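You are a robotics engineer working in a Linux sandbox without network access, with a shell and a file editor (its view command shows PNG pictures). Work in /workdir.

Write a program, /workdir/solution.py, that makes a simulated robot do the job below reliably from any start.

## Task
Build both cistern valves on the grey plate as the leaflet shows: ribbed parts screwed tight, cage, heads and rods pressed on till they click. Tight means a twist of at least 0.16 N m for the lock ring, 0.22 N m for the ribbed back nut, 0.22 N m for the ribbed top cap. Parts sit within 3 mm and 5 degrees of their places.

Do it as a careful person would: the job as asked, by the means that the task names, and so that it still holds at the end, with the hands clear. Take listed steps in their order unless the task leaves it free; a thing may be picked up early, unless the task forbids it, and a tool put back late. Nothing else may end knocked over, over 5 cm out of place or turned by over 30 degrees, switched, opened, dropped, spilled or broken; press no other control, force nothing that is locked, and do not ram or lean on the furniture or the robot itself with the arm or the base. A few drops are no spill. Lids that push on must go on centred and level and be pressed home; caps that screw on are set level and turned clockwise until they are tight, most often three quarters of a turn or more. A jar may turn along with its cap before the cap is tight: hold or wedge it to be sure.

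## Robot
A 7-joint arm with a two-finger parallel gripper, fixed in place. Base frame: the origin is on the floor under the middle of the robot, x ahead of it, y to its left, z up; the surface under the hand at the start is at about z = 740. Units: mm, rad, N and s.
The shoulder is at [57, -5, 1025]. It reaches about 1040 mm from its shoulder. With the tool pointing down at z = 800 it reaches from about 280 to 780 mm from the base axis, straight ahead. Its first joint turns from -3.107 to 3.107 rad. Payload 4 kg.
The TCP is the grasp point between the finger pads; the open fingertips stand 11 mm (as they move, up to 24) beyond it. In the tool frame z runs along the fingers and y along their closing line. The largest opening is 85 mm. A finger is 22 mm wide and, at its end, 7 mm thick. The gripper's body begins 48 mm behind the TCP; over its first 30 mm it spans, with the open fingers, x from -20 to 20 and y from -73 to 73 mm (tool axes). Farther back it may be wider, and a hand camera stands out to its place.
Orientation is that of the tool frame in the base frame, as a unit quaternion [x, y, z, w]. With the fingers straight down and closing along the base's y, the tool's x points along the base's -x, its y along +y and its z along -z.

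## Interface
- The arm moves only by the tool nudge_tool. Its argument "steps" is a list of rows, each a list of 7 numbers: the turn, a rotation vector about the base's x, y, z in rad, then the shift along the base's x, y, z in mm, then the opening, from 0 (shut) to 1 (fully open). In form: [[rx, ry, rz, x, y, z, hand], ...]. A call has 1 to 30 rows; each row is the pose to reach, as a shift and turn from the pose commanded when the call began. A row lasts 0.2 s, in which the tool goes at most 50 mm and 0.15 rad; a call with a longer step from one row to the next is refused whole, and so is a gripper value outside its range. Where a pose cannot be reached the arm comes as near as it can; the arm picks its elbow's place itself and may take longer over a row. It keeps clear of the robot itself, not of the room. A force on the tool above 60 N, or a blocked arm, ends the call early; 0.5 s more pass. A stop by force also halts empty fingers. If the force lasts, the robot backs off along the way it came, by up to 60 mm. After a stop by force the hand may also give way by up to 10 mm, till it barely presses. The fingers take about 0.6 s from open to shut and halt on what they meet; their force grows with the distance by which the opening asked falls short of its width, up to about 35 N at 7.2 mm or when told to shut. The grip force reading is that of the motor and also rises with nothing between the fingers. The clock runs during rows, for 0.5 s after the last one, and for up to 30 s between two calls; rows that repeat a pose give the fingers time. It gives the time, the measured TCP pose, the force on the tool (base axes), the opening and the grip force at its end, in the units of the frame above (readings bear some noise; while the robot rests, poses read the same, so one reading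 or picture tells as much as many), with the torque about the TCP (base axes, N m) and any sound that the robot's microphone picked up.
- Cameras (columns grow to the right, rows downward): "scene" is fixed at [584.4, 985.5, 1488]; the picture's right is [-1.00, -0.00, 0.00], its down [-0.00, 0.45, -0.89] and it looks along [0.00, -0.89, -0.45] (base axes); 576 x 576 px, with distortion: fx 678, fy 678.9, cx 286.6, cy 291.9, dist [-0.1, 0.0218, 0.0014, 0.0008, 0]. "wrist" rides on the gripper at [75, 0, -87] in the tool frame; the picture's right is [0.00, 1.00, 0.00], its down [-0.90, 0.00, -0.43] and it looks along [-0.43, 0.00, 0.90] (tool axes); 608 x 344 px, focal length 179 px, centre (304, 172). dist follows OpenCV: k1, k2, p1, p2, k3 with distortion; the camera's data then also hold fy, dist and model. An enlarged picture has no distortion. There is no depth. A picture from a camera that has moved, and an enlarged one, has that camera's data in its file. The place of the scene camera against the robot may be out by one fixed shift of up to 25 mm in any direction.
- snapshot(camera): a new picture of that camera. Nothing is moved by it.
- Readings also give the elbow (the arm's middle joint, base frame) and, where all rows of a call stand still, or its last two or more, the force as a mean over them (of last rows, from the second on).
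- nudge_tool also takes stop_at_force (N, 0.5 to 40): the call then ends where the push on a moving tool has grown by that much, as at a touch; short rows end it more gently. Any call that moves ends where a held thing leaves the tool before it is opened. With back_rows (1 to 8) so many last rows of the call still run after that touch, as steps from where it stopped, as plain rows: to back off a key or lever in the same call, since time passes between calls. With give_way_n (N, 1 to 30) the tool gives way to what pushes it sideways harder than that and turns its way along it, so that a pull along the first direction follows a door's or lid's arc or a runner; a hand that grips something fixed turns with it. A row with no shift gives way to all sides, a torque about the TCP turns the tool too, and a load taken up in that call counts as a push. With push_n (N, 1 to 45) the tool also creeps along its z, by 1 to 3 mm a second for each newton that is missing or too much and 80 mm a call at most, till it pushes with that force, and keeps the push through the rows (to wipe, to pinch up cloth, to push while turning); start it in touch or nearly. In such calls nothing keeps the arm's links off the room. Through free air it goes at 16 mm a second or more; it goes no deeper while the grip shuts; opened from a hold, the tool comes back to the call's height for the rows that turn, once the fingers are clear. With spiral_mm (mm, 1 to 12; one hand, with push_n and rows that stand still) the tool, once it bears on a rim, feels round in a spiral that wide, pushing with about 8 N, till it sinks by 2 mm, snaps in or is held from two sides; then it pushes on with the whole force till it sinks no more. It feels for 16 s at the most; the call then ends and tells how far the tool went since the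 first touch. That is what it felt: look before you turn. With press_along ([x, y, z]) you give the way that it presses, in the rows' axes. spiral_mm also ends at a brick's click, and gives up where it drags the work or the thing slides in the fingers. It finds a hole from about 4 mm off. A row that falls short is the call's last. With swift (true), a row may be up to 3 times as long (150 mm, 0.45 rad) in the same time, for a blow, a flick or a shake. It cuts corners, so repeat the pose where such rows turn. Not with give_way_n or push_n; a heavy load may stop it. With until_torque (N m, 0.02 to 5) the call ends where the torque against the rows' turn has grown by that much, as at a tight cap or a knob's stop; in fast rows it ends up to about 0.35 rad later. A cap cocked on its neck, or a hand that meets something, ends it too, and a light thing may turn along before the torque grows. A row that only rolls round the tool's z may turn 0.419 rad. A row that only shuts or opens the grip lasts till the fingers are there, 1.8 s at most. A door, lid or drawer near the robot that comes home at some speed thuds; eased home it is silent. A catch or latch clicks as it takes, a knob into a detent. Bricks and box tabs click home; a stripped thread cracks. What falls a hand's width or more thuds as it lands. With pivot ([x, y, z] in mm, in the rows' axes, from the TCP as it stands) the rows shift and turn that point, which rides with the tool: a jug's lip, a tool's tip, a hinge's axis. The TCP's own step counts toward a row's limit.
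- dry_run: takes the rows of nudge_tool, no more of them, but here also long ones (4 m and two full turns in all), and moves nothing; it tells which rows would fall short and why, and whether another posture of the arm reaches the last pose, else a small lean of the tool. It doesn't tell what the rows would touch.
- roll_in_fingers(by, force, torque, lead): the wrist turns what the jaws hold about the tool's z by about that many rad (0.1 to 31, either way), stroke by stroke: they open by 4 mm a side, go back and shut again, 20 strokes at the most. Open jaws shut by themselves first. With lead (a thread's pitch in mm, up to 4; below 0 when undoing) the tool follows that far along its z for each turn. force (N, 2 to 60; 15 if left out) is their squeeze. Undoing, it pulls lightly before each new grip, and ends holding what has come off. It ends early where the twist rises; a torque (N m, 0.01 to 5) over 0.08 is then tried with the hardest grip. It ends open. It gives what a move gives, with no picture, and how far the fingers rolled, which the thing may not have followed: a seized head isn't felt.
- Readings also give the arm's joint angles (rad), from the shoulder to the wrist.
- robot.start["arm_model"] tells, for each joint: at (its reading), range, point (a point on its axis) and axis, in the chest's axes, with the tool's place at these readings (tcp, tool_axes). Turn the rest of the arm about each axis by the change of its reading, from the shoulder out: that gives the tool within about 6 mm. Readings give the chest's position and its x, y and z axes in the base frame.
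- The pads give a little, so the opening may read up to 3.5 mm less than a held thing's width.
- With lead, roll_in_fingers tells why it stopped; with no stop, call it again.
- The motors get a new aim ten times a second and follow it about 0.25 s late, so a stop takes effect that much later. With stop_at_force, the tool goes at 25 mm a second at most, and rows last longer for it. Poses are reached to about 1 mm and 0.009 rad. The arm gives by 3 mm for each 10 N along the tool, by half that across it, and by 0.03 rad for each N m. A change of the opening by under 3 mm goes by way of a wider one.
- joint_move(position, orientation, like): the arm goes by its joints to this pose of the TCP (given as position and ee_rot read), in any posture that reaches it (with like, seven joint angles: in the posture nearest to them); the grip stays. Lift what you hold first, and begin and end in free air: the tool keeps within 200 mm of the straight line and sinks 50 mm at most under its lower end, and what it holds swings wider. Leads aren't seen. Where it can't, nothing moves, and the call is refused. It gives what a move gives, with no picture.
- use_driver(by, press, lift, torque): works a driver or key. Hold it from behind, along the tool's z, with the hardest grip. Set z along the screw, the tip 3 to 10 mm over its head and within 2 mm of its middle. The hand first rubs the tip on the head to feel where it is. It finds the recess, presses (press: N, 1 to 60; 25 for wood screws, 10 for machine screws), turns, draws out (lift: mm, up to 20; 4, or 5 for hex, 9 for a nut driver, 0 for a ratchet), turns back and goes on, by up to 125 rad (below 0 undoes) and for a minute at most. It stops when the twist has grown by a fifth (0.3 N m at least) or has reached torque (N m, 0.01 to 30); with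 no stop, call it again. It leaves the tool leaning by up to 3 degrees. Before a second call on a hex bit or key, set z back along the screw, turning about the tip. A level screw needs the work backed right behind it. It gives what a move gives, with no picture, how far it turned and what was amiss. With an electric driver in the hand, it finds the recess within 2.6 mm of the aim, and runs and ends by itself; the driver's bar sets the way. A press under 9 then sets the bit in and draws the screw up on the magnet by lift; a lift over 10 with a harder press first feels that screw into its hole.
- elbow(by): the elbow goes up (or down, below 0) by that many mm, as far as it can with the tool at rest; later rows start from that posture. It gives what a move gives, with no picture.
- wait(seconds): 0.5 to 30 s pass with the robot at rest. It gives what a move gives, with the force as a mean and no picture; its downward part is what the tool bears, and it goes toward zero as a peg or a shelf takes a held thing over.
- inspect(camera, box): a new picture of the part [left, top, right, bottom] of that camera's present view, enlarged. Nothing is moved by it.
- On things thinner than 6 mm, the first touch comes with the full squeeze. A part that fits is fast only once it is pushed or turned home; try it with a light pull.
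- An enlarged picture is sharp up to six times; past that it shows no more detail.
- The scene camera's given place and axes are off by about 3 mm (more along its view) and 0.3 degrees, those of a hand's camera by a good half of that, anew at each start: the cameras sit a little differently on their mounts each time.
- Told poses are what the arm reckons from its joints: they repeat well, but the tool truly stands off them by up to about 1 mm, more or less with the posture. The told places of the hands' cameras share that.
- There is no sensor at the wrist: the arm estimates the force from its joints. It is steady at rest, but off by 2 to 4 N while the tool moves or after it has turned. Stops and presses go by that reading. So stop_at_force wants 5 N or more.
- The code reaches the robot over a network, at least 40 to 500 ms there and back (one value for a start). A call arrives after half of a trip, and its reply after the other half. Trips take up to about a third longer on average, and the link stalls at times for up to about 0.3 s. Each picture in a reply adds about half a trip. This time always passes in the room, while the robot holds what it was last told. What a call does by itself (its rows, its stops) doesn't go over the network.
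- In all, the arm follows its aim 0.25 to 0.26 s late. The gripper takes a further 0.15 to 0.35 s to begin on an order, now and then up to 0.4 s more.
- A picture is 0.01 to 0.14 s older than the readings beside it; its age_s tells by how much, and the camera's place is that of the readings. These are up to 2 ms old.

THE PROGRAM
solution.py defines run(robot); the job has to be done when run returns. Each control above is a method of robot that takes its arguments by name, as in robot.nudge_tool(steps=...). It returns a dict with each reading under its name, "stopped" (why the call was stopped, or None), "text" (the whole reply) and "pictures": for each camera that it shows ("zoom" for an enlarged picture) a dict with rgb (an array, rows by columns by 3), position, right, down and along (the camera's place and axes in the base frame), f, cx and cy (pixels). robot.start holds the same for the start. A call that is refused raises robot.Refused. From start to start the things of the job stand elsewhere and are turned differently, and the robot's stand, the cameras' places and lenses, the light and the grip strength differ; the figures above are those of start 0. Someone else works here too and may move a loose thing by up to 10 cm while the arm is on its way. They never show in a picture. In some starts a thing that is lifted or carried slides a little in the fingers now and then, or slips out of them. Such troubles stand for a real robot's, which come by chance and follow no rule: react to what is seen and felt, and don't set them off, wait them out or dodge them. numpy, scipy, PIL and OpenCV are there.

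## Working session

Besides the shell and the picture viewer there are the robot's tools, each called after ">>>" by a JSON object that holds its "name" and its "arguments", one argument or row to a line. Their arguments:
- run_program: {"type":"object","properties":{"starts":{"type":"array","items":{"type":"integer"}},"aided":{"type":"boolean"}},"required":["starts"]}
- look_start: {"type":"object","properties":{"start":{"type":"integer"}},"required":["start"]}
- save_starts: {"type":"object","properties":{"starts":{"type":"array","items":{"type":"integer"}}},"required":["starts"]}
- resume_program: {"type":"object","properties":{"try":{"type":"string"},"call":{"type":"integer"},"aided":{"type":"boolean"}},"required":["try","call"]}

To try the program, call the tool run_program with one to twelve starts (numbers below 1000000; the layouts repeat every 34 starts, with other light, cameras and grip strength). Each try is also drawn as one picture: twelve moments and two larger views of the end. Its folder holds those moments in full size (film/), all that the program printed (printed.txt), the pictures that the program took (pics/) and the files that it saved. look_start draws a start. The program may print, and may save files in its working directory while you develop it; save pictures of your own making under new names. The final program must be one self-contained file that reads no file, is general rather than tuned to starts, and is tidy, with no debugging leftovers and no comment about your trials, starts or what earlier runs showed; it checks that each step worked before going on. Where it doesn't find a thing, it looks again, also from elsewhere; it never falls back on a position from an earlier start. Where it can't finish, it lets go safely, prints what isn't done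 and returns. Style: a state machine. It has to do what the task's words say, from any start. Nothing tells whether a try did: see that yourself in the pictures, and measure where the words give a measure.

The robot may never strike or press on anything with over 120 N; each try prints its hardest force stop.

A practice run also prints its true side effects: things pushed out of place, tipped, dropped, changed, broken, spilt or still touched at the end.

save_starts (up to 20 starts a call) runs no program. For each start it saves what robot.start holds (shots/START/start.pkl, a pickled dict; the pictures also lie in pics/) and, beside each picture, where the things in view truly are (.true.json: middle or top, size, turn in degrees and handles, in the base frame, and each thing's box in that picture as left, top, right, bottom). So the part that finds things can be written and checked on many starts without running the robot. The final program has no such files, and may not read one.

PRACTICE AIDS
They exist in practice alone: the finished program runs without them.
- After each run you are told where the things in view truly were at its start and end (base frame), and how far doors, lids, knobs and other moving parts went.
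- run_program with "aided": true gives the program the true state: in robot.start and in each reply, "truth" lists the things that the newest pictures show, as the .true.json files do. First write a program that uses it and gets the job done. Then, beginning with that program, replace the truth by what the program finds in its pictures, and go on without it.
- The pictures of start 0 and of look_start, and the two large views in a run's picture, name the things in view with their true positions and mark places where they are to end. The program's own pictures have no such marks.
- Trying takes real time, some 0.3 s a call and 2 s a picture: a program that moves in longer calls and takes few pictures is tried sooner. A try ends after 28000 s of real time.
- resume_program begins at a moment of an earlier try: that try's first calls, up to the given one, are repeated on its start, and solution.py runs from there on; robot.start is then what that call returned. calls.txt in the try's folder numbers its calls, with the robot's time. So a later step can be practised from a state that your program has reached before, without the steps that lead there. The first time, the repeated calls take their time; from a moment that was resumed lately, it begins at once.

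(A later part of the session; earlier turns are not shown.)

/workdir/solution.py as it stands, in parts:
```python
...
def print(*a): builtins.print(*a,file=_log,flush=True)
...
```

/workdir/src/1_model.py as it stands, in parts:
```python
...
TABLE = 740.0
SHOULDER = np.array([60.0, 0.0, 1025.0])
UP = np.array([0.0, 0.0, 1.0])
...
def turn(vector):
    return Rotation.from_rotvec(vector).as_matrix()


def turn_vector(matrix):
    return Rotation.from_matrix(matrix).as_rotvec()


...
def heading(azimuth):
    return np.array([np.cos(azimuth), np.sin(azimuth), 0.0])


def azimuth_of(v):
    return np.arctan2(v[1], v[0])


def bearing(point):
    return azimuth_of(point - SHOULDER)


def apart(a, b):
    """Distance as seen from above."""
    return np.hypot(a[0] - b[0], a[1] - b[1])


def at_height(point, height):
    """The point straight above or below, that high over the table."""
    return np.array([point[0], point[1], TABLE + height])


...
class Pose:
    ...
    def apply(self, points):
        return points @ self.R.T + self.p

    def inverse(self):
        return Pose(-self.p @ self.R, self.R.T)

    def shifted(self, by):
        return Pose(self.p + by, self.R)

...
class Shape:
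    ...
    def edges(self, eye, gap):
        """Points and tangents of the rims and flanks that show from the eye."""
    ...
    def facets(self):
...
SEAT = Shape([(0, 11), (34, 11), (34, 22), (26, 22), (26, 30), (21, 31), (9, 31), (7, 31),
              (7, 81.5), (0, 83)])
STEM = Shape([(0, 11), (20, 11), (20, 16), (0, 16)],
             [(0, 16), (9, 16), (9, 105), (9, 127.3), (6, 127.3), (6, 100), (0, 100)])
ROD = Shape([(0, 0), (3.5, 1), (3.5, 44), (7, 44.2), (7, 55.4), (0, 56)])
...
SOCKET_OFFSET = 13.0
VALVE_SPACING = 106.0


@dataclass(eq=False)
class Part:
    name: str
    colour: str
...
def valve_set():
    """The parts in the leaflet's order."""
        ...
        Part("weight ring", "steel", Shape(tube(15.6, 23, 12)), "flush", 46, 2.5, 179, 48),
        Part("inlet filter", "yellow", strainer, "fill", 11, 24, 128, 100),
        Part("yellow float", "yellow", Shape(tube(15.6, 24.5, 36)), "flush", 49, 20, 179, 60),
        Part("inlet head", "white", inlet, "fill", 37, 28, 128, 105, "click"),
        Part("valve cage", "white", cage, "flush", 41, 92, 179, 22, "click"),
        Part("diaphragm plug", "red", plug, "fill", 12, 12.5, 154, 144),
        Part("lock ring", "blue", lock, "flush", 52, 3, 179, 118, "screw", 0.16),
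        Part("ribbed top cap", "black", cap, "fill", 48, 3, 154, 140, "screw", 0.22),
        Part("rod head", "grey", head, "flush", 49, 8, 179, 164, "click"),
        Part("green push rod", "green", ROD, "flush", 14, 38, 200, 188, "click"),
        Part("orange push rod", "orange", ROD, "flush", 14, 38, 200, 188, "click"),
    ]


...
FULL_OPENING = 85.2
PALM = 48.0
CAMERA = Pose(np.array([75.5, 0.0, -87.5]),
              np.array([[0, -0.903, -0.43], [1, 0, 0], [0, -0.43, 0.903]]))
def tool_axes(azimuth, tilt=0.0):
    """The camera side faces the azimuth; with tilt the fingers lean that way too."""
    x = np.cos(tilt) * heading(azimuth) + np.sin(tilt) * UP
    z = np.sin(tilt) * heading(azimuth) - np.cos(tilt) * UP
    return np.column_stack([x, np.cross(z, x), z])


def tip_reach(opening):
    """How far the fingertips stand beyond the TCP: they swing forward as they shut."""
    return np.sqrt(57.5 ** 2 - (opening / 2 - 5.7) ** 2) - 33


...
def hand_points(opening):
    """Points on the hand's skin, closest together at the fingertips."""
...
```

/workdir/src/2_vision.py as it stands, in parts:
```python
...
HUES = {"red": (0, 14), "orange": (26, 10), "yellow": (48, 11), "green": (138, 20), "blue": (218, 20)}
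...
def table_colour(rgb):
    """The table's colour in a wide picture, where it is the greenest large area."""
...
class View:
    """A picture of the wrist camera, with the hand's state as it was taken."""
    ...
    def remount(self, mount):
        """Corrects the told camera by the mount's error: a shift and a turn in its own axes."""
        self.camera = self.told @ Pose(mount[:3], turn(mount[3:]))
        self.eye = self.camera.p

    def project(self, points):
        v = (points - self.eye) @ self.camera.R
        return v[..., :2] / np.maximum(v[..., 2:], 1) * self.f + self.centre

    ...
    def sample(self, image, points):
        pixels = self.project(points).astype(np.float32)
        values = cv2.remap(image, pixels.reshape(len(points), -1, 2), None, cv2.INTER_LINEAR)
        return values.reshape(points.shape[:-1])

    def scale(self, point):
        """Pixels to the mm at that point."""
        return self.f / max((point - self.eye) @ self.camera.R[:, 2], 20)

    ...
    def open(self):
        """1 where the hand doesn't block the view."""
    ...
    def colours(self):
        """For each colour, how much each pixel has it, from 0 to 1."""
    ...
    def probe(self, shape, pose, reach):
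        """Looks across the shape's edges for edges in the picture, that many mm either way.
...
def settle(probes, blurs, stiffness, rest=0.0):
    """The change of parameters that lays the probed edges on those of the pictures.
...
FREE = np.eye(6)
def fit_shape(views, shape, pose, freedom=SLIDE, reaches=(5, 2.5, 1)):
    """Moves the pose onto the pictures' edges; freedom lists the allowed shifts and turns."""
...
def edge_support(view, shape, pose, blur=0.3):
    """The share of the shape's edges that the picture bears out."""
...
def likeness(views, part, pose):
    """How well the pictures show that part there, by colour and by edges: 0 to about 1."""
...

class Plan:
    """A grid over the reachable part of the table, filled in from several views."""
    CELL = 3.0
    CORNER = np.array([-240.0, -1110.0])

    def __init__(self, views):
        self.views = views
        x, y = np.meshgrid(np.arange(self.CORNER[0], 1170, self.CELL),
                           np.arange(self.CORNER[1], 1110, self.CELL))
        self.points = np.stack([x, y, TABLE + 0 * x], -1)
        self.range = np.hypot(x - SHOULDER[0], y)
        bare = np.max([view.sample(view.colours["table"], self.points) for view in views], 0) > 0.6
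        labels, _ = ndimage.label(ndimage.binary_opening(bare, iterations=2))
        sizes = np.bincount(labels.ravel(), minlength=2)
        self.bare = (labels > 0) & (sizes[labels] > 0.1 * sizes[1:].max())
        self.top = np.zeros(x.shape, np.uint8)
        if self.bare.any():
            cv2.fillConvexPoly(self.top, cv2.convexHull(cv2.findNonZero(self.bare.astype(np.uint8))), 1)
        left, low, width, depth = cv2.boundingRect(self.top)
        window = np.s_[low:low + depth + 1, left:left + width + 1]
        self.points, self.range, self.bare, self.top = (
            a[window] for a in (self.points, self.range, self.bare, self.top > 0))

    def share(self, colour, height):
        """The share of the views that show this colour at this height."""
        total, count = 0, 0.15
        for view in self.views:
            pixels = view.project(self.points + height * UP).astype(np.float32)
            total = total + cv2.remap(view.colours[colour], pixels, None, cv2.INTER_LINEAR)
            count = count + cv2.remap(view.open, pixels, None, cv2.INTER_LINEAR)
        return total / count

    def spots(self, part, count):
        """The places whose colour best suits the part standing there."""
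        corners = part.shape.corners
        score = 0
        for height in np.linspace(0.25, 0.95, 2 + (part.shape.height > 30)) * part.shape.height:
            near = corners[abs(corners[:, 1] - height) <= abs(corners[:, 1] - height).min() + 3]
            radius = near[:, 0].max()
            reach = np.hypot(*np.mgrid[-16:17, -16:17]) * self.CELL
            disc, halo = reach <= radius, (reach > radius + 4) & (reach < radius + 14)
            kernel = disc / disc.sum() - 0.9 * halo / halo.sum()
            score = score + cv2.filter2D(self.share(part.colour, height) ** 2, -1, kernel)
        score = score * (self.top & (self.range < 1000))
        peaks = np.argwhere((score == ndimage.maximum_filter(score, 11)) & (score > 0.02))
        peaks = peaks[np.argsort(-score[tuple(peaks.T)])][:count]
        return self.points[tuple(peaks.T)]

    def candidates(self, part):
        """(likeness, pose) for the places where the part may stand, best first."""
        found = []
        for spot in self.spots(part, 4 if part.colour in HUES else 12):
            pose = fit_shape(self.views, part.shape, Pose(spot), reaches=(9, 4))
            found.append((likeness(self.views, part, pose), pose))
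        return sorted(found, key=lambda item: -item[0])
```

View /workdir/tmp/a.png

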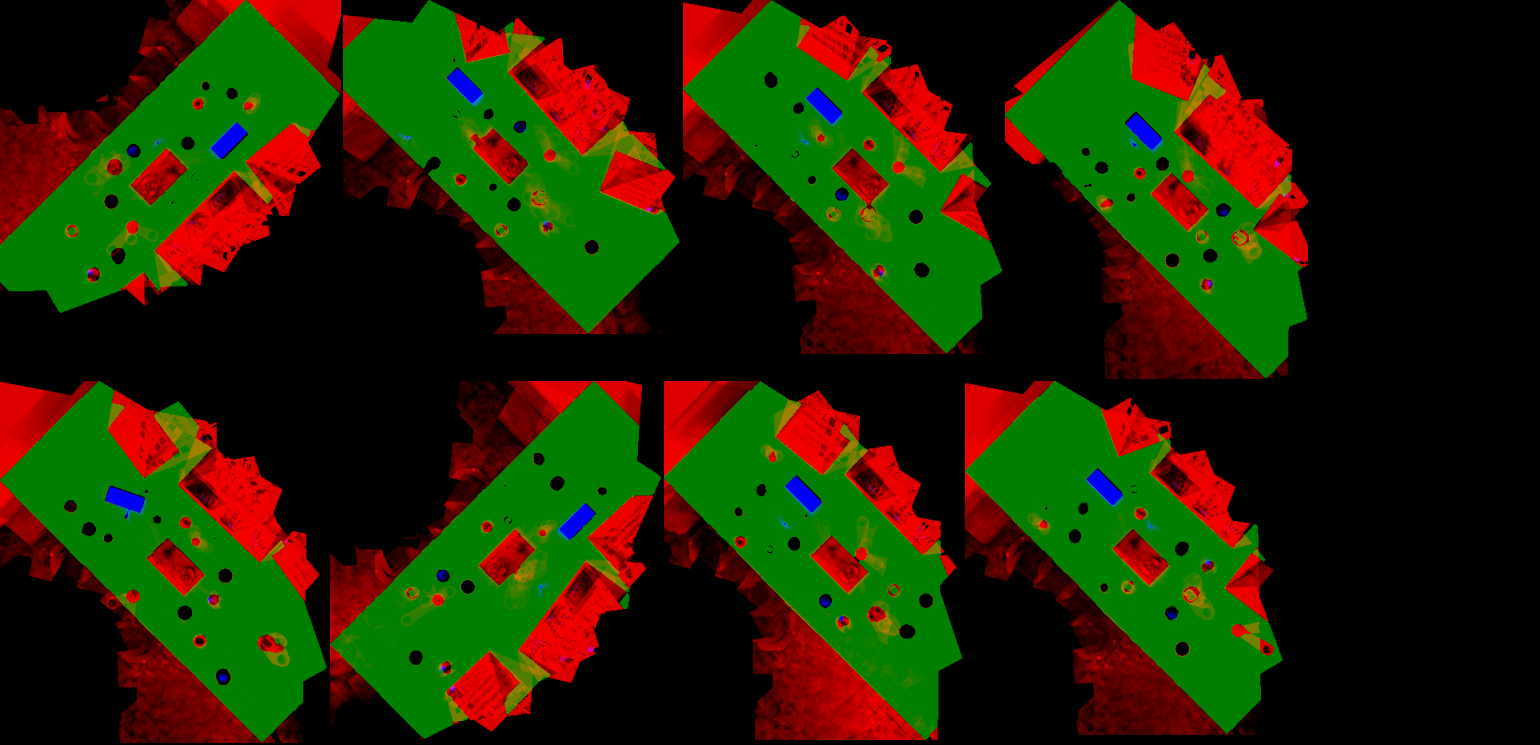

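```bash
cd /workdir; python3 - <<'E'
s=open('src/2_vision.py').read()
i=s.index('class Plan:')
s=s[:i]+'''class Plan:
    """A grid over the reachable part of the table, filled in from several views."""
    CELL = 3.0

    def __init__(self, views):
        self.views = views
        x, y = np.meshgrid(np.arange(-330, 1200, self.CELL), np.arange(-1140, 1140, self.CELL))
        self.points = np.stack([x, y, TABLE + 0 * x], -1)
        bare = np.max([view.sample(view.colours["table"], self.points) for view in views], 0) > 0.6
        labels, _ = ndimage.label(ndimage.binary_opening(bare, iterations=2))
        sizes = np.bincount(labels.ravel(), minlength=2)
        bare = (labels > 0) & (sizes[labels] > 0.1 * sizes[1:].max())
        top = np.zeros(x.shape, np.uint8)
        if bare.any():
            cv2.fillConvexPoly(top, cv2.convexHull(cv2.findNonZero(bare.astype(np.uint8))), 1)
        left, low, width, depth = cv2.boundingRect(top)
        window = np.s_[max(low - 8, 0):low + depth + 8, max(left - 8, 0):left + width + 8]
        self.points, self.bare, self.top = self.points[window], bare[window], top[window] > 0

    def depth(self, mask):
        """How far inside the mask each cell lies; below 0 outside."""
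        inside, outside = (cv2.distanceTransform(m.astype(np.uint8), cv2.DIST_L2, 5) for m in (mask, ~mask))
        return np.clip(inside - outside, -300, 300) * self.CELL

    def lookup(self, grid, points):
        cells = np.round((points[..., :2] - self.points[0, 0, :2]) / self.CELL).astype(int)
        return grid[np.clip(cells[..., 1], 0, grid.shape[0] - 1), np.clip(cells[..., 0], 0, grid.shape[1] - 1)]

    def share(self, colour, height):
        """The share of the views that show this colour at this height."""
        total, count = 0, 0.15
        for view in self.views:
            pixels = view.project(self.points + height * UP).astype(np.float32)
            total = total + cv2.remap(view.colours[colour], pixels, None, cv2.INTER_LINEAR)
            count = count + cv2.remap(view.open, pixels, None, cv2.INTER_LINEAR)
        return total / count

    def spots(self, part, allowed, count):
        """The places whose colour best suits the part standing there."""
        corners, tall = part.shape.corners, part.shape.height > 30
        reach = np.hypot(*np.mgrid[-16:17, -16:17]) * self.CELL
        bore = 0 if tall else corners[:, 0].min()
        score = 0
        for height in np.linspace(0.25, 0.95, 2 + tall) * part.shape.height:
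            off = abs(corners[:, 1] - height)
            radius = corners[off <= off.min() + 3, 0].max()
            body = (reach <= radius) & (reach >= bore)
            halo = (reach > radius + 4) & (reach < radius + 14) | (reach < bore - 4)
            kernel = body / body.sum() - 0.9 * halo / halo.sum()
            score = score + cv2.filter2D(self.share(part.colour, height) ** 2, -1, kernel)
        score = score * allowed
        peaks = np.argwhere((score == ndimage.maximum_filter(score, 11)) & (score > 0.02))
        peaks = peaks[np.argsort(-score[tuple(peaks.T)])][:count]
        return self.points[tuple(peaks.T)]

    def candidates(self, part, allowed):
        """(likeness, pose) for the places where the part may stand."""
        for spot in self.spots(part, allowed, 4 if part.colour in HUES else 10):
            pose = fit_shape(self.views, part.shape, Pose(spot), reaches=(9, 4))
            pose = face_sockets(self.views, part, pose)
            yield likeness(self.views, part, pose), pose

    def plate(self):
        """The plate's pose, with its x from the flush valve to the fill valve."""
        covered = (self.top & ~self.bare) * self.share("steel", 8).astype(np.float32)
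        cells = np.dstack(np.meshgrid(*[np.arange(-46, 47) * self.CELL] * 2))
        best, found = 0.45, None
        for angle in np.arange(0, np.pi, 0.035):
            out = (abs(cells @ turn(angle * UP)[:2, :2]) - PLATE_HALF).max(2)
            body, halo = out < 0, (out > 3) & (out < 15)
            score = (cv2.filter2D(covered, -1, body / body.sum())
                     * cv2.filter2D(self.bare.astype(np.float32), -1, halo / halo.sum()))
            if score.max() > best:
                best, found = score.max(), (self.points.reshape(-1, 3)[score.argmax()], angle)
        if found is None:
            return None
        middle, angle = found
        seat, ends = Part("seat", "white", SEAT, "flush"), []
        for way in (angle, angle + np.pi):
            pose = fit_shape(self.views, SEAT, Pose(middle - VALVE_SPACING / 2 * heading(way)), reaches=(12, 8, 4))
            ends.append((likeness(self.views, seat, pose), way))
        return Pose(middle, turn(max(ends)[1] * UP))

    def rack(self):
        """The wooden rack as a block, if it is in view."""
        wood = ndimage.binary_opening((self.share("wood", RACK_HEIGHT) > 0.55) & self.top, np.ones((5, 5)))
        labels, count = ndimage.label(wood)
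        if count:
            largest = labels == 1 + np.bincount(labels.ravel())[1:].argmax()
            (x, y), (length, width), angle = cv2.minAreaRect(self.points[largest][:, :2].astype(np.float32))
            if length * width > 3000:
                return block((x, y), RACK_HEIGHT, 2, (length / 2, width / 2), np.radians(angle))
        return None


def face_sockets(views, part, pose):
    """Turns the rod head about its axis so that its x points to the orange socket."""
    if part.name != "rod head":
        return pose
    angles = np.arange(0, 2 * np.pi, 0.05)
    spread = np.array([5.5 * heading(a) + z * UP for a in np.arange(8) * np.pi / 4 for z in (30, 35)])
    ways = SOCKET_OFFSET * np.array([heading(a) for a in angles])[:, None]
    score = sum(view.sample(view.colours[colour], pose.apply(side * ways + spread)).sum(1)
                for view in views for colour, side in (("orange", 1), ("green", -1)))
    score = ndimage.gaussian_filter1d(score, 2, mode="wrap")
    return Pose(pose.p, pose.R @ turn(angles[score.argmax()] * UP))


def calibrate(sightings, places):
    """Finds the camera mount's error and the true places of the fixed shapes together.

    A sighting is (view, shape, index into places).
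    """
    mount, places = np.zeros(6), np.array(places)
    stiffness = np.r_[[8.0] * 3, [4e6] * 3, [0.1] * (2 * len(places))]
    for reach in (8, 6, 4, 3, 2, 1, 1):
        probes = []
        for view, shape, index in sightings:
            view.remount(mount)
            if found := view.probe(shape, Pose(places[index]), reach):
                points, slope, offsets, strengths = found
                full = np.zeros((len(points), len(stiffness)))
                full[:, :3] = -slope @ view.camera.R
                full[:, 3:6] = -np.cross(points - view.eye, slope) @ view.camera.R
                full[:, 6 + 2 * index:8 + 2 * index] = slope[:, :2]
                probes.append((full, offsets, strengths, view.scale(places[index] + shape.middle)))
        step = settle(probes, [reach / 2, reach / 4], stiffness, np.r_[-mount, np.zeros(2 * len(places))])
        mount += step[:6]
        places[:, :2] += step[6:].reshape(-1, 2)
    return mount, places


'''
open('src/2_vision.py','w').write(s)
s=open('src/1_model.py').read()
s=s.replace("VALVE_SPACING = 106.0\n","VALVE_SPACING = 106.0\nPLATE_HALF = (101.0, 55.0)\nPLATE_HEIGHT = 12.0\nRACK_HEIGHT = 22.0\nLEAFLET_HEIGHT = 290.0\n")
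s+='''# ---------------------------------------------------------------- things in the way

def block(centre, height, radius, half=(0.0, 0.0), yaw=0.0):
    """Something that stands on the table: a rectangle grown by the radius."""
    return [centre[0], centre[1], TABLE + height, radius, half[0], half[1], yaw]


def gaps(blocks, points):
    """How far each point lies beside and above each block."""
    x, y, top, radius, half_x, half_y, yaw = np.array(blocks).T
    dx, dy = points[..., :1] - x, points[..., 1:2] - y
    u = abs(dx * np.cos(yaw) + dy * np.sin(yaw)) - half_x
    v = abs(dy * np.cos(yaw) - dx * np.sin(yaw)) - half_y
    beside = np.hypot(np.maximum(u, 0), np.maximum(v, 0)) + np.minimum(np.maximum(u, v), 0)
    return beside - radius, points[..., 2:] - top


def shape_blocks(shape, pose):
    """Round blocks that hold the shape."""
    if pose.lean < 0.15:
        steps = [(r, z) for r, z in shape.corners
                 if r > 0 and not any(r2 >= r and z2 > z for r2, z2 in shape.corners)]
        blocks = [block(pose.apply(z * UP), pose.p[2] + z + 0.7 - TABLE, r) for r, z in steps]
        if len(shape.solids) == 3:
            blocks.append(block(pose.p, pose.p[2] + shape.height - TABLE, 7.5,
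                                (SOCKET_OFFSET, 0), azimuth_of(pose.R[:, 0])))
        return blocks
    line = pose.apply(np.linspace(0, shape.height, int(shape.height / 12) + 2)[:, None] * UP)
    return [block(p, p[2] - TABLE + shape.radius * np.sin(pose.lean), shape.radius) for p in line]


'''
open('src/1_model.py','w').write(s)
E
cat > src/3_arm.py <<'E'
# ---------------------------------------------------------------- the arm

UPPER_ARM, FOREARM, HAND_LENGTH = 420.8, 314.3, 309.5
ACROSS = np.array([0.0, 1.0, 0.0])


class Trouble(Exception):
    """A step that did not work."""


def posture(pose):
    """The joint angles that reach the pose with the elbow up."""
    wrist = pose.p - HAND_LENGTH * pose.R[:, 2] - SHOULDER
    bend = np.arccos(np.clip((wrist @ wrist - UPPER_ARM ** 2 - FOREARM ** 2) / (2 * UPPER_ARM * FOREARM), -1, 1))
    lean = (np.arctan2(np.hypot(*wrist[:2]), wrist[2])
            - np.arctan2(FOREARM * np.sin(bend), UPPER_ARM + FOREARM * np.cos(bend)))
    m = tool_axes(azimuth_of(wrist), np.pi - lean - bend).T @ pose.R
    return np.array([azimuth_of(wrist), lean, 0.0, bend, -np.arctan2(-m[1, 2], -m[0, 2]),
                     np.arccos(np.clip(m[2, 2], -1, 1)), -np.arctan2(-m[2, 1], m[2, 0])])


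def tool_at(joints):
    pose = Pose(SHOULDER)
    signs = (1, 1, -1, 1, -1, 1, -1)
    lengths = (0, UPPER_ARM, 0, FOREARM, 0, HAND_LENGTH, 0)
    for i, (angle, sign, length) in enumerate(zip(joints, signs, lengths)):
        R = pose.R @ turn(sign * angle * (ACROSS if i % 2 else UP))
        pose = Pose(pose.p + length * R[:, 2], R)
    return Pose(pose.p, pose.R @ turn(np.pi * UP))


def strain(pose):
    """0 for a pose that is easy to reach, rising toward the joints' ends; inf beyond them."""
    q = posture(pose)
    room = np.array([q[3] - 0.25, 2.45 - q[3], 2.3 - abs(q[4]), q[5] - 0.1, 1.97 - q[5], 2.9 - abs(q[6])])
    return np.inf if room.min() < 0 else float((np.maximum(1 - room / 0.4, 0) ** 2).sum())


def between(a, b, share):
    return Pose(a.p + share * (b.p - a.p), turn(share * turn_vector(b.R @ a.R.T)) @ a.R)


class Arm:
    """The robot's calls, in terms of poses. Keeps the commanded pose as its aim."""

    def __init__(self, robot):
        self.robot = robot
        self.mount = np.zeros(6)
        self.table = table_colour(robot.snapshot(camera="wrist")["pictures"]["wrist"]["rgb"])
        self.read(robot.wait(seconds=0.5))
        self.aim, self.order = self.pose, min(self.opening, FULL_OPENING)

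    def read(self, reply):
        self.reply = reply
        self.pose = Pose(np.array(reply["position"], float), Rotation.from_quat(reply["ee_rot"]).as_matrix())
        self.joints = np.array(reply["joint angles"], float)
        self.opening = reply["grip_width"]
        self.force = np.array(reply.get("mean force", reply["force"]), float)
        self.torque = np.array(reply["ft_torque"], float)
        return reply

    def jump(self, pose):
        """Goes by the joints, which also puts the elbow back up."""
        self.read(self.robot.joint_move(position=pose.p.tolist(), like=posture(pose).tolist(),
                                        orientation=Rotation.from_matrix(pose.R).as_quat().tolist()))
        return self.arrive(pose)

    def arrive(self, pose):
        there = (not self.reply["stopped"] and np.linalg.norm(pose.p - self.pose.p) < 15
                 and np.linalg.norm(turn_vector(pose.R @ self.pose.R.T)) < 0.08)
        self.aim = pose if there else self.pose
        return there

    def follow(self, poses, **options):
        """One row for each pose. False if the arm was stopped on the way."""
        for first in range(0, len(poses), 30):
            batch = poses[first:first + 30]
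            rows = [[*turn_vector(pose.R @ self.aim.R.T).tolist(), *(pose.p - self.aim.p).tolist(),
                     float(self.order / FULL_OPENING)] for pose in batch]
            self.read(self.robot.nudge_tool(steps=rows, **options))
            if not self.arrive(batch[-1]):
                return False
        return True

    def move(self, pose, step=30.0, **options):
        """Goes straight to the pose, by that many mm a row."""
        rows = int(max(np.linalg.norm(pose.p - self.aim.p) / step,
                       np.linalg.norm(turn_vector(pose.R @ self.aim.R.T)) / 0.13)) + 1
        return self.follow([between(self.aim, pose, (i + 1) / rows) for i in range(rows)] + [pose], **options)

    def rise(self, by, **options):
        return self.move(self.aim.shifted(by * UP), **options)

    def grip(self, opening):
        self.order = float(np.clip(opening, 0, FULL_OPENING))
        self.follow([self.aim])

    def press(self, force, rows, **options):
        """Pushes straight down with that force."""
        self.follow([self.aim] * rows, push_n=force, press_along=[0, 0, -1], **options)
        self.aim = self.pose

    def picture(self, box):
        zoom = self.robot.inspect(camera="wrist", box=[int(v) for v in box])["pictures"]["zoom"]
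        return View(zoom, self.pose, self.opening, self.table, self.mount)

    def look_at(self, points, margin):
        """An enlarged picture that takes in the points and a margin round them."""
        v = (self.pose @ CAMERA).inverse().apply(points.reshape(-1, 3))
        depth = np.maximum(v[:, 2:], 20)
        low, high = ((v[:, :2] - margin) / depth).min(0), ((v[:, :2] + margin) / depth).max(0)
        half = PICTURE / 2 * np.clip((FOCAL * (high - low) / PICTURE).max(), 1 / 5, 1)
        centre = np.clip(PICTURE / 2 + FOCAL * (low + high) / 2, half, PICTURE - half)
        return self.picture([*(centre - half), *(centre + half)])


E
sed -i 's/^PALM = 48.0/PALM = 48.0\nPICTURE = np.array([608, 344])\nFOCAL = 179.4/' src/1_model.py
cat > src/4_job.py <<'E'
# ---------------------------------------------------------------- the bench

WIDE_BOX = (114, 0, 494, 215)


class Bench:
    """What is known of the things on the table."""

    def __init__(self):
        self.parts = valve_set()
        self.plan = self.plate = self.rack = self.leaflets = None
        self.axis = {}

    def __getitem__(self, name):
        return next(part for part in self.parts if part.name == name)

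    def take_in(self, plan):
        """Finds the plate, the rack and the leaflets on the plan."""
        self.plan = plan
        self.plate = self.plate or plan.plate()
        if self.plate is None:
            return
        for valve, side in (("flush", -1), ("fill", 1)):
            self.axis.setdefault(valve, self.plate.apply(side * VALVE_SPACING / 2 * heading(0)))
        self.rack = plan.rack()
        fixed = gaps(self.furniture(), plan.points)[0].min(-1)
        covered = plan.top & ~plan.bare & (fixed > 12)
        leaflets = covered & (plan.depth(plan.depth(covered) > 42) > -75)
        self.leaflets = -plan.depth(leaflets)
        self.free = (fixed > 3) & (plan.depth(covered) < 42) & (plan.depth(plan.top) > -6)

    def furniture(self):
        plate = block(self.plate.p, PLATE_HEIGHT, 1, PLATE_HALF, azimuth_of(self.plate.R[:, 0]))
        return [plate] + [self.rack] * (self.rack is not None)

    def find_standing(self):
        """Gives each loose part the best of the places that no better match has taken."""
        loose = [part for part in self.parts if not part.fitted]
        offers = [(score, part, pose) for part in loose for score, pose in self.plan.candidates(part, self.free)]
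        found = {}
        for score, part, pose in sorted(offers, key=lambda offer: -offer[0]):
            taken = any(apart(pose.p, other_pose.p) < part.shape.radius + other.shape.radius - 4
                        for other, other_pose in found.items())
            if score > 0.28 and part not in found and not taken:
                found[part] = pose
                log("found", part.name, pose.p, score)
        for part in loose:
            part.pose = found.get(part)

    def blocks(self, without=()):
        blocks = self.furniture()
        blocks += shape_blocks(SEAT, Pose(self.axis["flush"])) + shape_blocks(STEM, Pose(self.axis["fill"]))
        for part in self.parts:
            if part.pose is not None and part not in without:
                blocks += shape_blocks(part.shape, part.pose)
        return np.array(blocks)

    def clearance(self, points, blocks):
        """The least distance from the points to anything but the table."""
        middle = (points.min(0) + points.max(0)) / 2
        near = gaps(blocks, middle)[0] < np.hypot(*np.ptp(points, axis=0)[:2]) / 2 + 30
        near &= blocks[:, 2] > points[:, 2].min() - 30
        height = points[:, 2] - TABLE
        leaflets = np.maximum(self.plan.lookup(self.leaflets, points) + 0.2 * np.minimum(height, 150),
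                              height - LEAFLET_HEIGHT)
        least = min(30.0, leaflets.min())
        if near.any():
            beside, above = gaps(blocks[near], points[points[:, 2] < blocks[near, 2].max() + 30])
            least = min(least, np.maximum(beside, above).min())
        return least


def hold(width, tips, azimuth, tilt=0.0):
    """The tool's pose for a hold on something upright whose foot is at the origin."""
    R = tool_axes(azimuth, tilt)
    pinch = np.array([-min(6.0, 20 * np.sin(tilt)), 0, tip_reach(width) - 4])
    lowest = np.array([-11.0, 0, tip_reach(width)])
    return Pose(np.r_[-(R @ pinch)[:2], tips - (R @ lowest)[2]], R)


# ---------------------------------------------------------------- the job

class Job:
    def __init__(self, robot):
        self.arm = Arm(robot)
        self.bench = Bench()
        self.part = None
        self.held = None

    def body(self):
        """Points on the hand and on what it holds, in the tool frame."""
        points = hand_points(round(self.arm.opening))
        if self.held is None:
            return points
        return np.vstack([points, self.held.apply(self.part.shape.facets[:, 0])])

    def travel(self, goal):
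        """Goes up, across by the joints as low as is clear, and down to the goal."""
        arm, body = self.arm, self.body()
        blocks = self.bench.blocks([self.part] if self.held else [])
        for level in np.arange(min(arm.aim.p[2], goal.p[2]), TABLE + 460, 20):
            first, last = (pose.shifted(max(level - pose.p[2], 0) * UP) for pose in (arm.aim, goal))
            first, last = within_reach(first), within_reach(last)
            a, b = posture(first), posture(last)
            room = [self.bench.clearance(tool_at(a + share * (b - a)).apply(body), blocks)
                    for share in np.linspace(0, 1, 25)]
            if min(room) >= 18:
                break
        log("travel level", level - TABLE, min(room))
        if np.linalg.norm(first.p - arm.aim.p) > 1:
            arm.move(first)
        arm.jump(last)
        if np.linalg.norm(last.p - goal.p) > 0.01:
            arm.move(goal, 20)

    def survey(self):
        arm, views = self.arm, []

        def look(azimuth, reach, tilt):
            arm.jump(Pose(at_height(SHOULDER + reach * heading(azimuth), 360), tool_axes(azimuth, tilt)))
            views.append(arm.picture(WIDE_BOX))

        start = bearing(arm.pose.p)
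        for way in (1, -1):
            azimuths = []
            for azimuth in start + way * np.arange(0.19, 2, 0.38):
                look(azimuth, 560, 0.28)
                azimuths.append(azimuth)
                ahead = np.array([at_height(SHOULDER + r * heading(azimuth + way * 0.42), 0)
                                  for r in range(560, 800, 10)])
                if views[-1].sample(views[-1].colours["table"], ahead).mean() < 0.15:
                    break
            for azimuth in azimuths[::-1]:
                look(azimuth, 400, 0.03)
        self.bench.take_in(Plan(views))
        self.bench.find_standing()

    def calibrate(self):
        arm, bench, sightings = self.arm, self.bench, []
        arm.grip(FULL_OPENING)
        turns = [-2.3, -0.8, 0.8, 2.3]
        for index, (valve, shape) in enumerate((("flush", SEAT), ("fill", STEM))):
            foot = bench.axis[valve]
            for angle, height in zip(turns, (180, 250, 180, 250) if index == 0 else (175,) * 4):
                self.travel(Pose(at_height(foot, height), tool_axes(bearing(foot) + angle)))
                sightings.append((arm.look_at(foot + shape.facets, 10), shape, index))
            turns.reverse()
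        arm.mount, (flush, fill) = calibrate(sightings, [bench.axis["flush"], bench.axis["fill"]])
        log("cal", arm.mount[:3], np.degrees(arm.mount[3:]), flush, fill, apart(flush, fill), bench.axis,
            [round(edge_support(v, s, Pose((flush, fill)[i])), 2) for v, s, i in sightings])
        bench.axis = {"flush": flush, "fill": fill}
        bench.plate = Pose((flush + fill) / 2, turn(azimuth_of(fill - flush) * UP))

    def plan_grasp(self):
        part = self.part
        blocks, best = self.bench.blocks([part]), (np.inf, None, None, None)
        for tilt in np.arange(0, 0.75, 0.1):
            for angle in np.arange(-2.8, 2.81, 0.14):
                pose = hold(part.width, part.tips, bearing(part.pose.p) + angle, tilt).shifted(part.pose.p)
                cost = 4 * strain(pose) + strain(pose.shifted(90 * UP)) + 0.3 * abs(angle) + 10 * tilt + 2 * (tilt > 0)
                for spare in (16, 9):
                    if cost < best[0]:
                        room = self.bench.clearance(pose.apply(hand_points(round(part.width + spare))), blocks)
                        total = cost + 0.1 * max(15 - room, 0) ** 2 + 0.2 * (16 - spare)
                        if total < best[0]:
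                            best = (total, pose, part.width + spare, (angle, tilt, room))
        log("grasp", best[0], best[2:])
        return best[1:3]

    def pick(self):
        arm, part = self.arm, self.part
        pose, opening = self.plan_grasp()
        self.travel(pose.shifted((part.shape.height - part.tips + 45) * UP))
        arm.grip(opening)
        view = arm.look_at(part.pose.apply(part.shape.facets), 12)
        seen = face_sockets([view], part, fit_shape([view], part.shape, part.pose, reaches=(8, 4, 2, 1)))
        log("locate", seen.p, seen.p - part.pose.p, likeness([view], part, seen))
        show(view, part.shape, seen, "locate")
        pose, part.pose = pose.shifted(seen.p - part.pose.p), seen
        arm.move(pose.shifted((part.shape.height - part.tips + 8) * UP), 15)
        arm.move(pose, 5, stop_at_force=8)
        arm.grip(0)
        self.held = arm.pose.inverse() @ part.pose
        arm.rise(25, step=10)

    def target(self):
        part, bench = self.part, self.bench
        if part.shape is ROD:
            side = 1 if part.colour == "orange" else -1
            return at_height(bench["rod head"].pose.apply(np.array([side * SOCKET_OFFSET, 0, 36])), 0)
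        return bench.axis[part.valve]

    def carry(self):
        arm, part, bench = self.arm, self.part, self.bench
        foot = self.target()
        blocks, best = bench.blocks([p for p in bench.parts if p is part]), (np.inf, None)
        yaws = [azimuth_of(bench.plate.R[:, 0])] if part.name == "rod head" else np.arange(0, 2 * np.pi, 0.14)
        for yaw in yaws:
            high = Pose(at_height(foot, part.entry + 25), turn(yaw * UP)) @ self.held.inverse()
            low = high.shifted((self.lowest() - part.entry - 25) * UP)
            room = bench.clearance(low.apply(hand_points(round(part.width + 12))), blocks)
            cost = 4 * strain(low) + strain(high) + 0.3 * abs(posture(high)[6]) + 0.1 * max(15 - room, 0) ** 2
            if cost < best[0] or best[1] is None:
                best = (cost, high, room)
        log("place", best[0], best[2])
        self.travel(best[1])
        guess = arm.pose @ self.held
        view = arm.look_at(guess.apply(part.shape.facets), 8)
        seen = fit_shape([view], part.shape, guess)
        free = fit_shape([view], part.shape, seen, FREE, (3, 2, 1))
        log("held", (seen.p - guess.p) @ arm.pose.R, likeness([view], part, seen), "free",
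            (free.p - guess.p) @ arm.pose.R, np.degrees(turn_vector(free.R @ guess.R.T) @ arm.pose.R),
            likeness([view], part, free))
        show(view, part.shape, seen, "held")
        self.held = arm.pose.inverse() @ seen
        arm.move(Pose(at_height(foot, part.entry + 8), arm.aim.R @ self.held.R) @ self.held.inverse(), 8)

    def lowest(self):
        """How low the held part's foot can go before its guide nears the palm."""
        part = self.part
        return max(part.home, part.entry + 5 - PALM - self.held.p[2])

    def foot(self):
        return (self.arm.pose @ self.held).p[2] - TABLE

    def insert(self):
        arm, part = self.arm, self.part
        low = self.lowest() - (12 if self.lowest() == part.home else 0)
        arm.rise(low - self.foot(), step=3, stop_at_force=7)
        log("insert foot", self.foot(), "entry", part.entry, "home", part.home)

    def release(self):
        arm, part = self.arm, self.part
        part.pose, self.held = arm.pose @ self.held, None
        part.pose.p[2] = TABLE + part.home
        arm.grip(part.width + 12)
        arm.rise(max(TABLE + part.entry + 60 - arm.aim.p[2], 70), step=15)
        part.fitted = True
        view = arm.look_at(part.pose.apply(part.shape.facets), 20)
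        show(view, part.shape, part.pose, "placed")


def within_reach(pose):
    """The pose, drawn toward the robot as far as is needed to reach it."""
    for _ in range(40):
        if posture(pose)[3] > 0.25:
            break
        pose = pose.shifted(-4 * heading(bearing(pose.p)))
    return pose


E
cat > dev/shim.py <<'E'
# ======== DEV SHIM
import pickle, time, os, sys, traceback
np.set_printoptions(suppress=True, precision=2, linewidth=250)
_log=open('log.txt','w'); _n=[0]; _truth={}; _t0=time.time()
def log(*a):
    print(_n[0],*[('%.2f'%x if isinstance(x,float) else x) for x in a],file=_log,flush=True)
def show(view,shape,pose,tag):
    im=cv2.resize(view.rgb,None,fx=1.5,fy=1.5,interpolation=cv2.INTER_CUBIC)
    P=pose.apply(shape.edges(pose.inverse().apply(view.eye),3)[0])
    for u in (view.project(P)+.5)*1.5-.5: cv2.circle(im,tuple(np.round(np.clip(u,-9999,9999)*16).astype(int).tolist()),10,(255,0,255),-1,cv2.LINE_AA,4)
    cv2.putText(im,f'{_n[0]} {tag}',(200,16),0,.55,(255,255,0))
    cv2.imwrite(f'v{_n[0]:04d}_{tag}.jpg',im[:,190:-190,::-1])
_known=('stopped','text','time_s','position','ee_rot','force','ft_torque','grip_width','grasp_force','joint angles','elbow','chest position','chest axes','pictures','truth','mean force',"joints allow a turn about the tool's z of",'taken')
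class Spy:
    def __init__(s,r): s.r=r; s.start=r.start; s.Refused=r.Refused
    def __getattr__(s,name):
        f=getattr(s.r,name)
        def g(**kw):
            try: r=f(**kw)
            except Exception as e:
                log('  !REFUSED',name,e); raise
            _n[0]+=1
            for t in r.get('truth') or []: _truth[t['name']]=t
            o={k:v for k,v in kw.items() if k not in('steps','position','orientation','like','camera','press_along')}
            if 'steps' in kw: o['n']=len(kw['steps']); o['last']=np.round(kw['steps'][-1],2).tolist()
            if 'position' in r: log('  >',name[:5],o,r['position'],'F',r.get('mean force',r['force']),'T',r['ft_torque'],'w',r['grip_width'],'q3,6,7',[round(r['joint angles'][i],2) for i in (2,5,6)],'t',r['time_s'],r['stopped'] or '',{k:v for k,v in r.items() if k not in _known} or '')
            return r
        return g
def tru(name):
    t=_truth.get(name); return t and (t['centre'],'foot',t['foot_top_z'][0]-740,'yaw',t['yaw'],'tilt',t['tilt'],{k:v for k,v in t.items() if k not in('name','centre','size','yaw','tilt','foot_top_z','box')})
E
cat > build.sh <<'E'
#!/bin/bash
cd /workdir
cat src/[1-9]_*.py > solution.py
if [ -n "$1" ]; then cat dev/shim.py $1 >> solution.py; fi
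python3 -m py_compile solution.py
E
chmod +x build.sh
cat > dev/e1.py <<'E'
def run(robot):
    j=Job(Spy(robot)); j.survey(); j.calibrate()
    for p in j.bench.parts[:4]:
        log('=====',p.name); j.part=p
        j.pick(); log('truth',tru(p.name)); j.carry(); log('truth',tru(p.name)); j.insert(); j.release(); log('truth',tru(p.name))
E
./build.sh dev/e1.py
```

```text
(no output)
```

>>> {"name": "run_program", "arguments": {
  "starts": [6],
  "aided": true
}}

```text
start 6: the program ran to its end; ended at 232 s after 104 calls; force stops 0; side effects: none; picture: runs/007_start6/film.png
truly, at the start (base frame, mm): flush seal middle [739.0, -167.0, 747.0], turned -125.0 degrees; overflow pipe middle [672.0, -351.0, 807.0], turned 99.0 degrees; weight ring middle [431.0, -180.0, 746.0], turned -45.0 degrees; yellow float middle [462.0, -250.0, 758.0], turned -168.0 degrees; rubber washer middle [289.0, -399.0, 744.0], turned 148.0 degrees; blue float middle [199.0, -672.0, 764.0], turned 131.0 degrees; inlet filter middle [142.0, -433.0, 758.0], turned -177.0 degrees; diaphragm plug middle [350.0, -304.0, 751.0], turned 51.0 degrees; valve cage middle [562.0, -178.0, 796.0], turned -151.0 degrees; lock ring middle [759.0, 29.0, 749.0], turned 72.0 degrees; rod head middle [599.0, 28.0, 758.0], turned 44.0 degrees; green push rod middle [292.0, -257.0, 768.0], turned 76.0 degrees; orange push rod middle [325.0, -447.0, 768.0], turned -92.0 degrees; ribbed back nut middle [563.0, -434.0, 748.0], turned -166.0 degrees; inlet head middle [384.0, -460.0, 764.0], turned 157.0 degrees; ribbed top cap middle [300.0, -570.0, 748.0], turned -35.0 degrees
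truly, at the end (base frame, mm): flush seal middle [565.0, -283.0, 779.0], turned -140.0 degrees; overflow pipe middle [565.0, -283.0, 844.0], turned 99.0 degrees; weight ring middle [431.0, -180.0, 746.0], turned -45.0 degrees; yellow float middle [462.0, -250.0, 758.0], turned -168.0 degrees; rubber washer middle [492.0, -357.0, 764.0], turned 176.0 degrees; blue float middle [199.0, -672.0, 764.0], turned 131.0 degrees; inlet filter middle [142.0, -433.0, 758.0], turned -177.0 degrees; diaphragm plug middle [350.0, -304.0, 751.0], turned 51.0 degrees; valve cage middle [562.0, -178.0, 796.0], turned -151.0 degrees; lock ring middle [759.0, 29.0, 749.0], turned 72.0 degrees; rod head middle [599.0, 28.0, 758.0], turned 44.0 degrees; green push rod middle [292.0, -257.0, 768.0], turned 76.0 degrees; orange push rod middle [325.0, -447.0, 768.0], turned -92.0 degrees; ribbed back nut middle [491.0, -357.0, 788.0], turned -148.0 degrees; inlet head middle [384.0, -460.0, 764.0], turned 157.0 degrees; ribbed top cap middle [300.0, -570.0, 748.0], turned -35.0 degrees
```

```bash
cd /workdir; d=$(ls -d runs/*|tail -1); echo $d; grep -v '> joint\|travel\|found' $d/log.txt | grep -v "nudge {'n'" | cut -c1-330; grep -c found $d/log.txt
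```

```text
runs/007_start6
2   > wait {'seconds': 0.5} [276.5, -367.9, 1066.7] F [0.43, -0.3, 0.03] T [0.07, 0.06, -0.03] w 85.20 q3,6,7 [0.0, 1.4, -2.1] t 1.90  
43 cal [ 0.6  -1.36  3.12] [-0.12 -0.   -0.  ] [ 565.36 -283.33  740.  ] [ 491.22 -357.46  740.  ] 104.85 {'flush': array([ 572.05, -281.1 ,  740.  ]), 'fill': array([ 495.95, -354.9 ,  740.  ])} [0.7, 0.66, 0.6, 0.72, 0.46, 0.39, 0.46, 0.43]
43 ===== rubber washer
43 grasp 0.00 (50, (np.float64(2.6645352591003757e-15), np.float64(0.0), 30.0))
46 locate [ 288.67 -399.15  740.  ] [0.06 0.82 0.  ] 0.72
48   > nudge {'stop_at_force': 8, 'n': 4, 'last': [0.0, 0.0, 0.0, 0.0, 0.0, -14.3, 0.59]} [288.7, -399.0, 764.9] F [-0.1, 0.2, 1.2] T [-0.23, -0.03, 0.03] w 49.90 q3,6,7 [0.01, 0.59, 0.01] t 115.50  
50 truth ([288.0, -399.0, 770.0], 'foot', 25.0, 'yaw', 149.0, 'tilt', 1, {})
50 place 10.06 4.98
53 held [-0.02  0.25  0.  ] 0.68 free [-1.05  0.22  1.1 ] [ 0.4  -2.9   0.16] 0.69
54 truth ([491.0, -357.0, 881.0], 'foot', 136.0, 'yaw', 173.0, 'tilt', 1, {})
55   > nudge {'stop_at_force': 7, 'n': 27, 'last': [0.0, 0.0, 0.0, 0.0, 0.0, -76.3, 0.0]} [492.1, -357.1, 827.1] F [-0.6, 1.0, 1.4] T [-0.26, -0.25, 0.14] w 33.10 q3,6,7 [0.0, 0.96, 0.05] t 132.80 stopped in row 27: the force on the tool changed by as much as was asked; the commanded pose now lies on the row's line, as far along
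55 insert foot 61.90 entry 128 home 16
58 truth ([492.0, -357.0, 764.0], 'foot', 20.0, 'yaw', 176.0, 'tilt', 0, {})
58 ===== flush seal
58 grasp 0.21 (40, (np.float64(2.6645352591003757e-15), np.float64(0.0), np.float64(18.53076550367473)))
62 locate [ 738.84 -167.32  740.  ] [-0.48 -0.48  0.  ] 0.73
64   > nudge {'stop_at_force': 8, 'n': 5, 'last': [0.0, 0.0, 0.0, 0.0, 0.0, -15.8, 0.47]} [738.5, -167.2, 769.6] F [0.2, -2.6, 0.8] T [0.28, -0.04, 0.1] w 40.40 q3,6,7 [-0.0, 1.28, -0.0] t 148.70  
66 truth ([738.0, -167.0, 772.0], 'foot', 25.0, 'yaw', -125.0, 'tilt', 1, {})
66 place 9.70 5.15
69 held [ 0.21 -0.31  0.  ] 0.65 free [-0.58 -0.25  1.49] [-0.49 -0.14  0.04] 0.70
70 truth ([564.0, -283.0, 838.0], 'foot', 91.0, 'yaw', -140.0, 'tilt', 0, {})
71   > nudge {'stop_at_force': 7, 'n': 26, 'last': [0.0, 0.0, 0.0, 0.0, 0.0, -73.0, 0.0]} [565.0, -283.1, 802.0] F [0.5, 0.4, 0.7] T [-0.14, 0.08, -0.04] w 22.80 q3,6,7 [0.01, 0.95, 0.02] t 165.00 stopped in row 23: the force on the tool changed by as much as was asked; the commanded pose now lies on the row's line, as far along
71 insert foot 31.90 entry 83 home 30
74 truth ([565.0, -283.0, 779.0], 'foot', 32.0, 'yaw', -140.0, 'tilt', 0, {})
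74 ===== ribbed back nut
74 grasp 0.00 (57, (np.float64(2.6645352591003757e-15), np.float64(0.0), np.float64(29.27621072621696)))
77 locate [ 563.05 -434.9   740.  ] [-0.58  0.34  0.  ] 0.49
79   > nudge {'stop_at_force': 8, 'n': 6, 'last': [0.0, 0.0, 0.0, 0.0, 0.0, -20.9, 0.67]} [562.9, -434.7, 764.5] F [0.2, -0.6, 1.3] T [0.07, 0.2, -0.02] w 56.90 q3,6,7 [0.02, 1.13, 0.01] t 178.10  
81 truth ([563.0, -434.0, 772.0], 'foot', 24.0, 'yaw', -165.0, 'tilt', 0, {})
81 place 10.05 4.98
84 held [1.4  0.28 0.  ] 0.42 free [-0.87  0.17  3.07] [ 0.53 -2.32  0.02] 0.45
85 truth ([490.0, -356.0, 884.0], 'foot', 136.0, 'yaw', -152.0, 'tilt', 0, {})
86   > nudge {'stop_at_force': 7, 'n': 27, 'last': [0.0, 0.0, 0.0, 0.0, 0.0, -77.4, 0.0]} [490.6, -357.0, 827.0] F [-1.7, -0.5, 4.7] T [0.17, 0.0, 0.01] w 33.60 q3,6,7 [0.02, 0.95, 0.0] t 196.00  
86 insert foot 60.80 entry 128 home 25
89 truth ([491.0, -357.0, 788.0], 'foot', 40.0, 'yaw', -148.0, 'tilt', 0, {})
89 ===== overflow pipe
89 grasp 3.28 (46, (np.float64(2.6645352591003757e-15), np.float64(0.1), 30.0))
92 locate [ 672.46 -351.93  740.  ] [-0.39 -0.64  0.  ] 0.58
94   > nudge {'stop_at_force': 8, 'n': 9, 'last': [0.0, 0.0, 0.0, 0.0, 0.0, -37.5, 0.54]} [672.4, -351.7, 869.5] F [-0.5, -0.3, -0.7] T [0.09, -0.08, 0.13] w 45.60 q3,6,7 [0.01, 1.29, 0.01] t 210.60  
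96 truth ([672.0, -351.0, 832.0], 'foot', 25.0, 'yaw', 99.0, 'tilt', 0, {})
96 place 0.00 30.00
99 held [ 0.43 -0.05  0.04] 0.42 free [-0.36 -0.13  0.73] [ 0.08 -0.18  0.01] 0.46
100 truth ([565.0, -283.0, 899.0], 'foot', 91.0, 'yaw', 99.0, 'tilt', 0, {})
101   > nudge {'stop_at_force': 7, 'n': 21, 'last': [0.0, 0.0, 0.0, 0.0, 0.0, -59.2, 0.0]} [565.3, -283.1, 905.7] F [-0.4, -0.4, 0.6] T [0.04, -0.06, 0.11] w 30.00 q3,6,7 [0.01, 1.02, -0.0] t 227.00 stopped in row 21: the force on the tool changed by as much as was asked; the commanded pose now lies on the row's line, as far alo
101 insert foot 35.90 entry 83 home 44
104 truth ([565.0, -283.0, 844.0], 'foot', 36.0, 'yaw', 99.0, 'tilt', 0, {})
16
```

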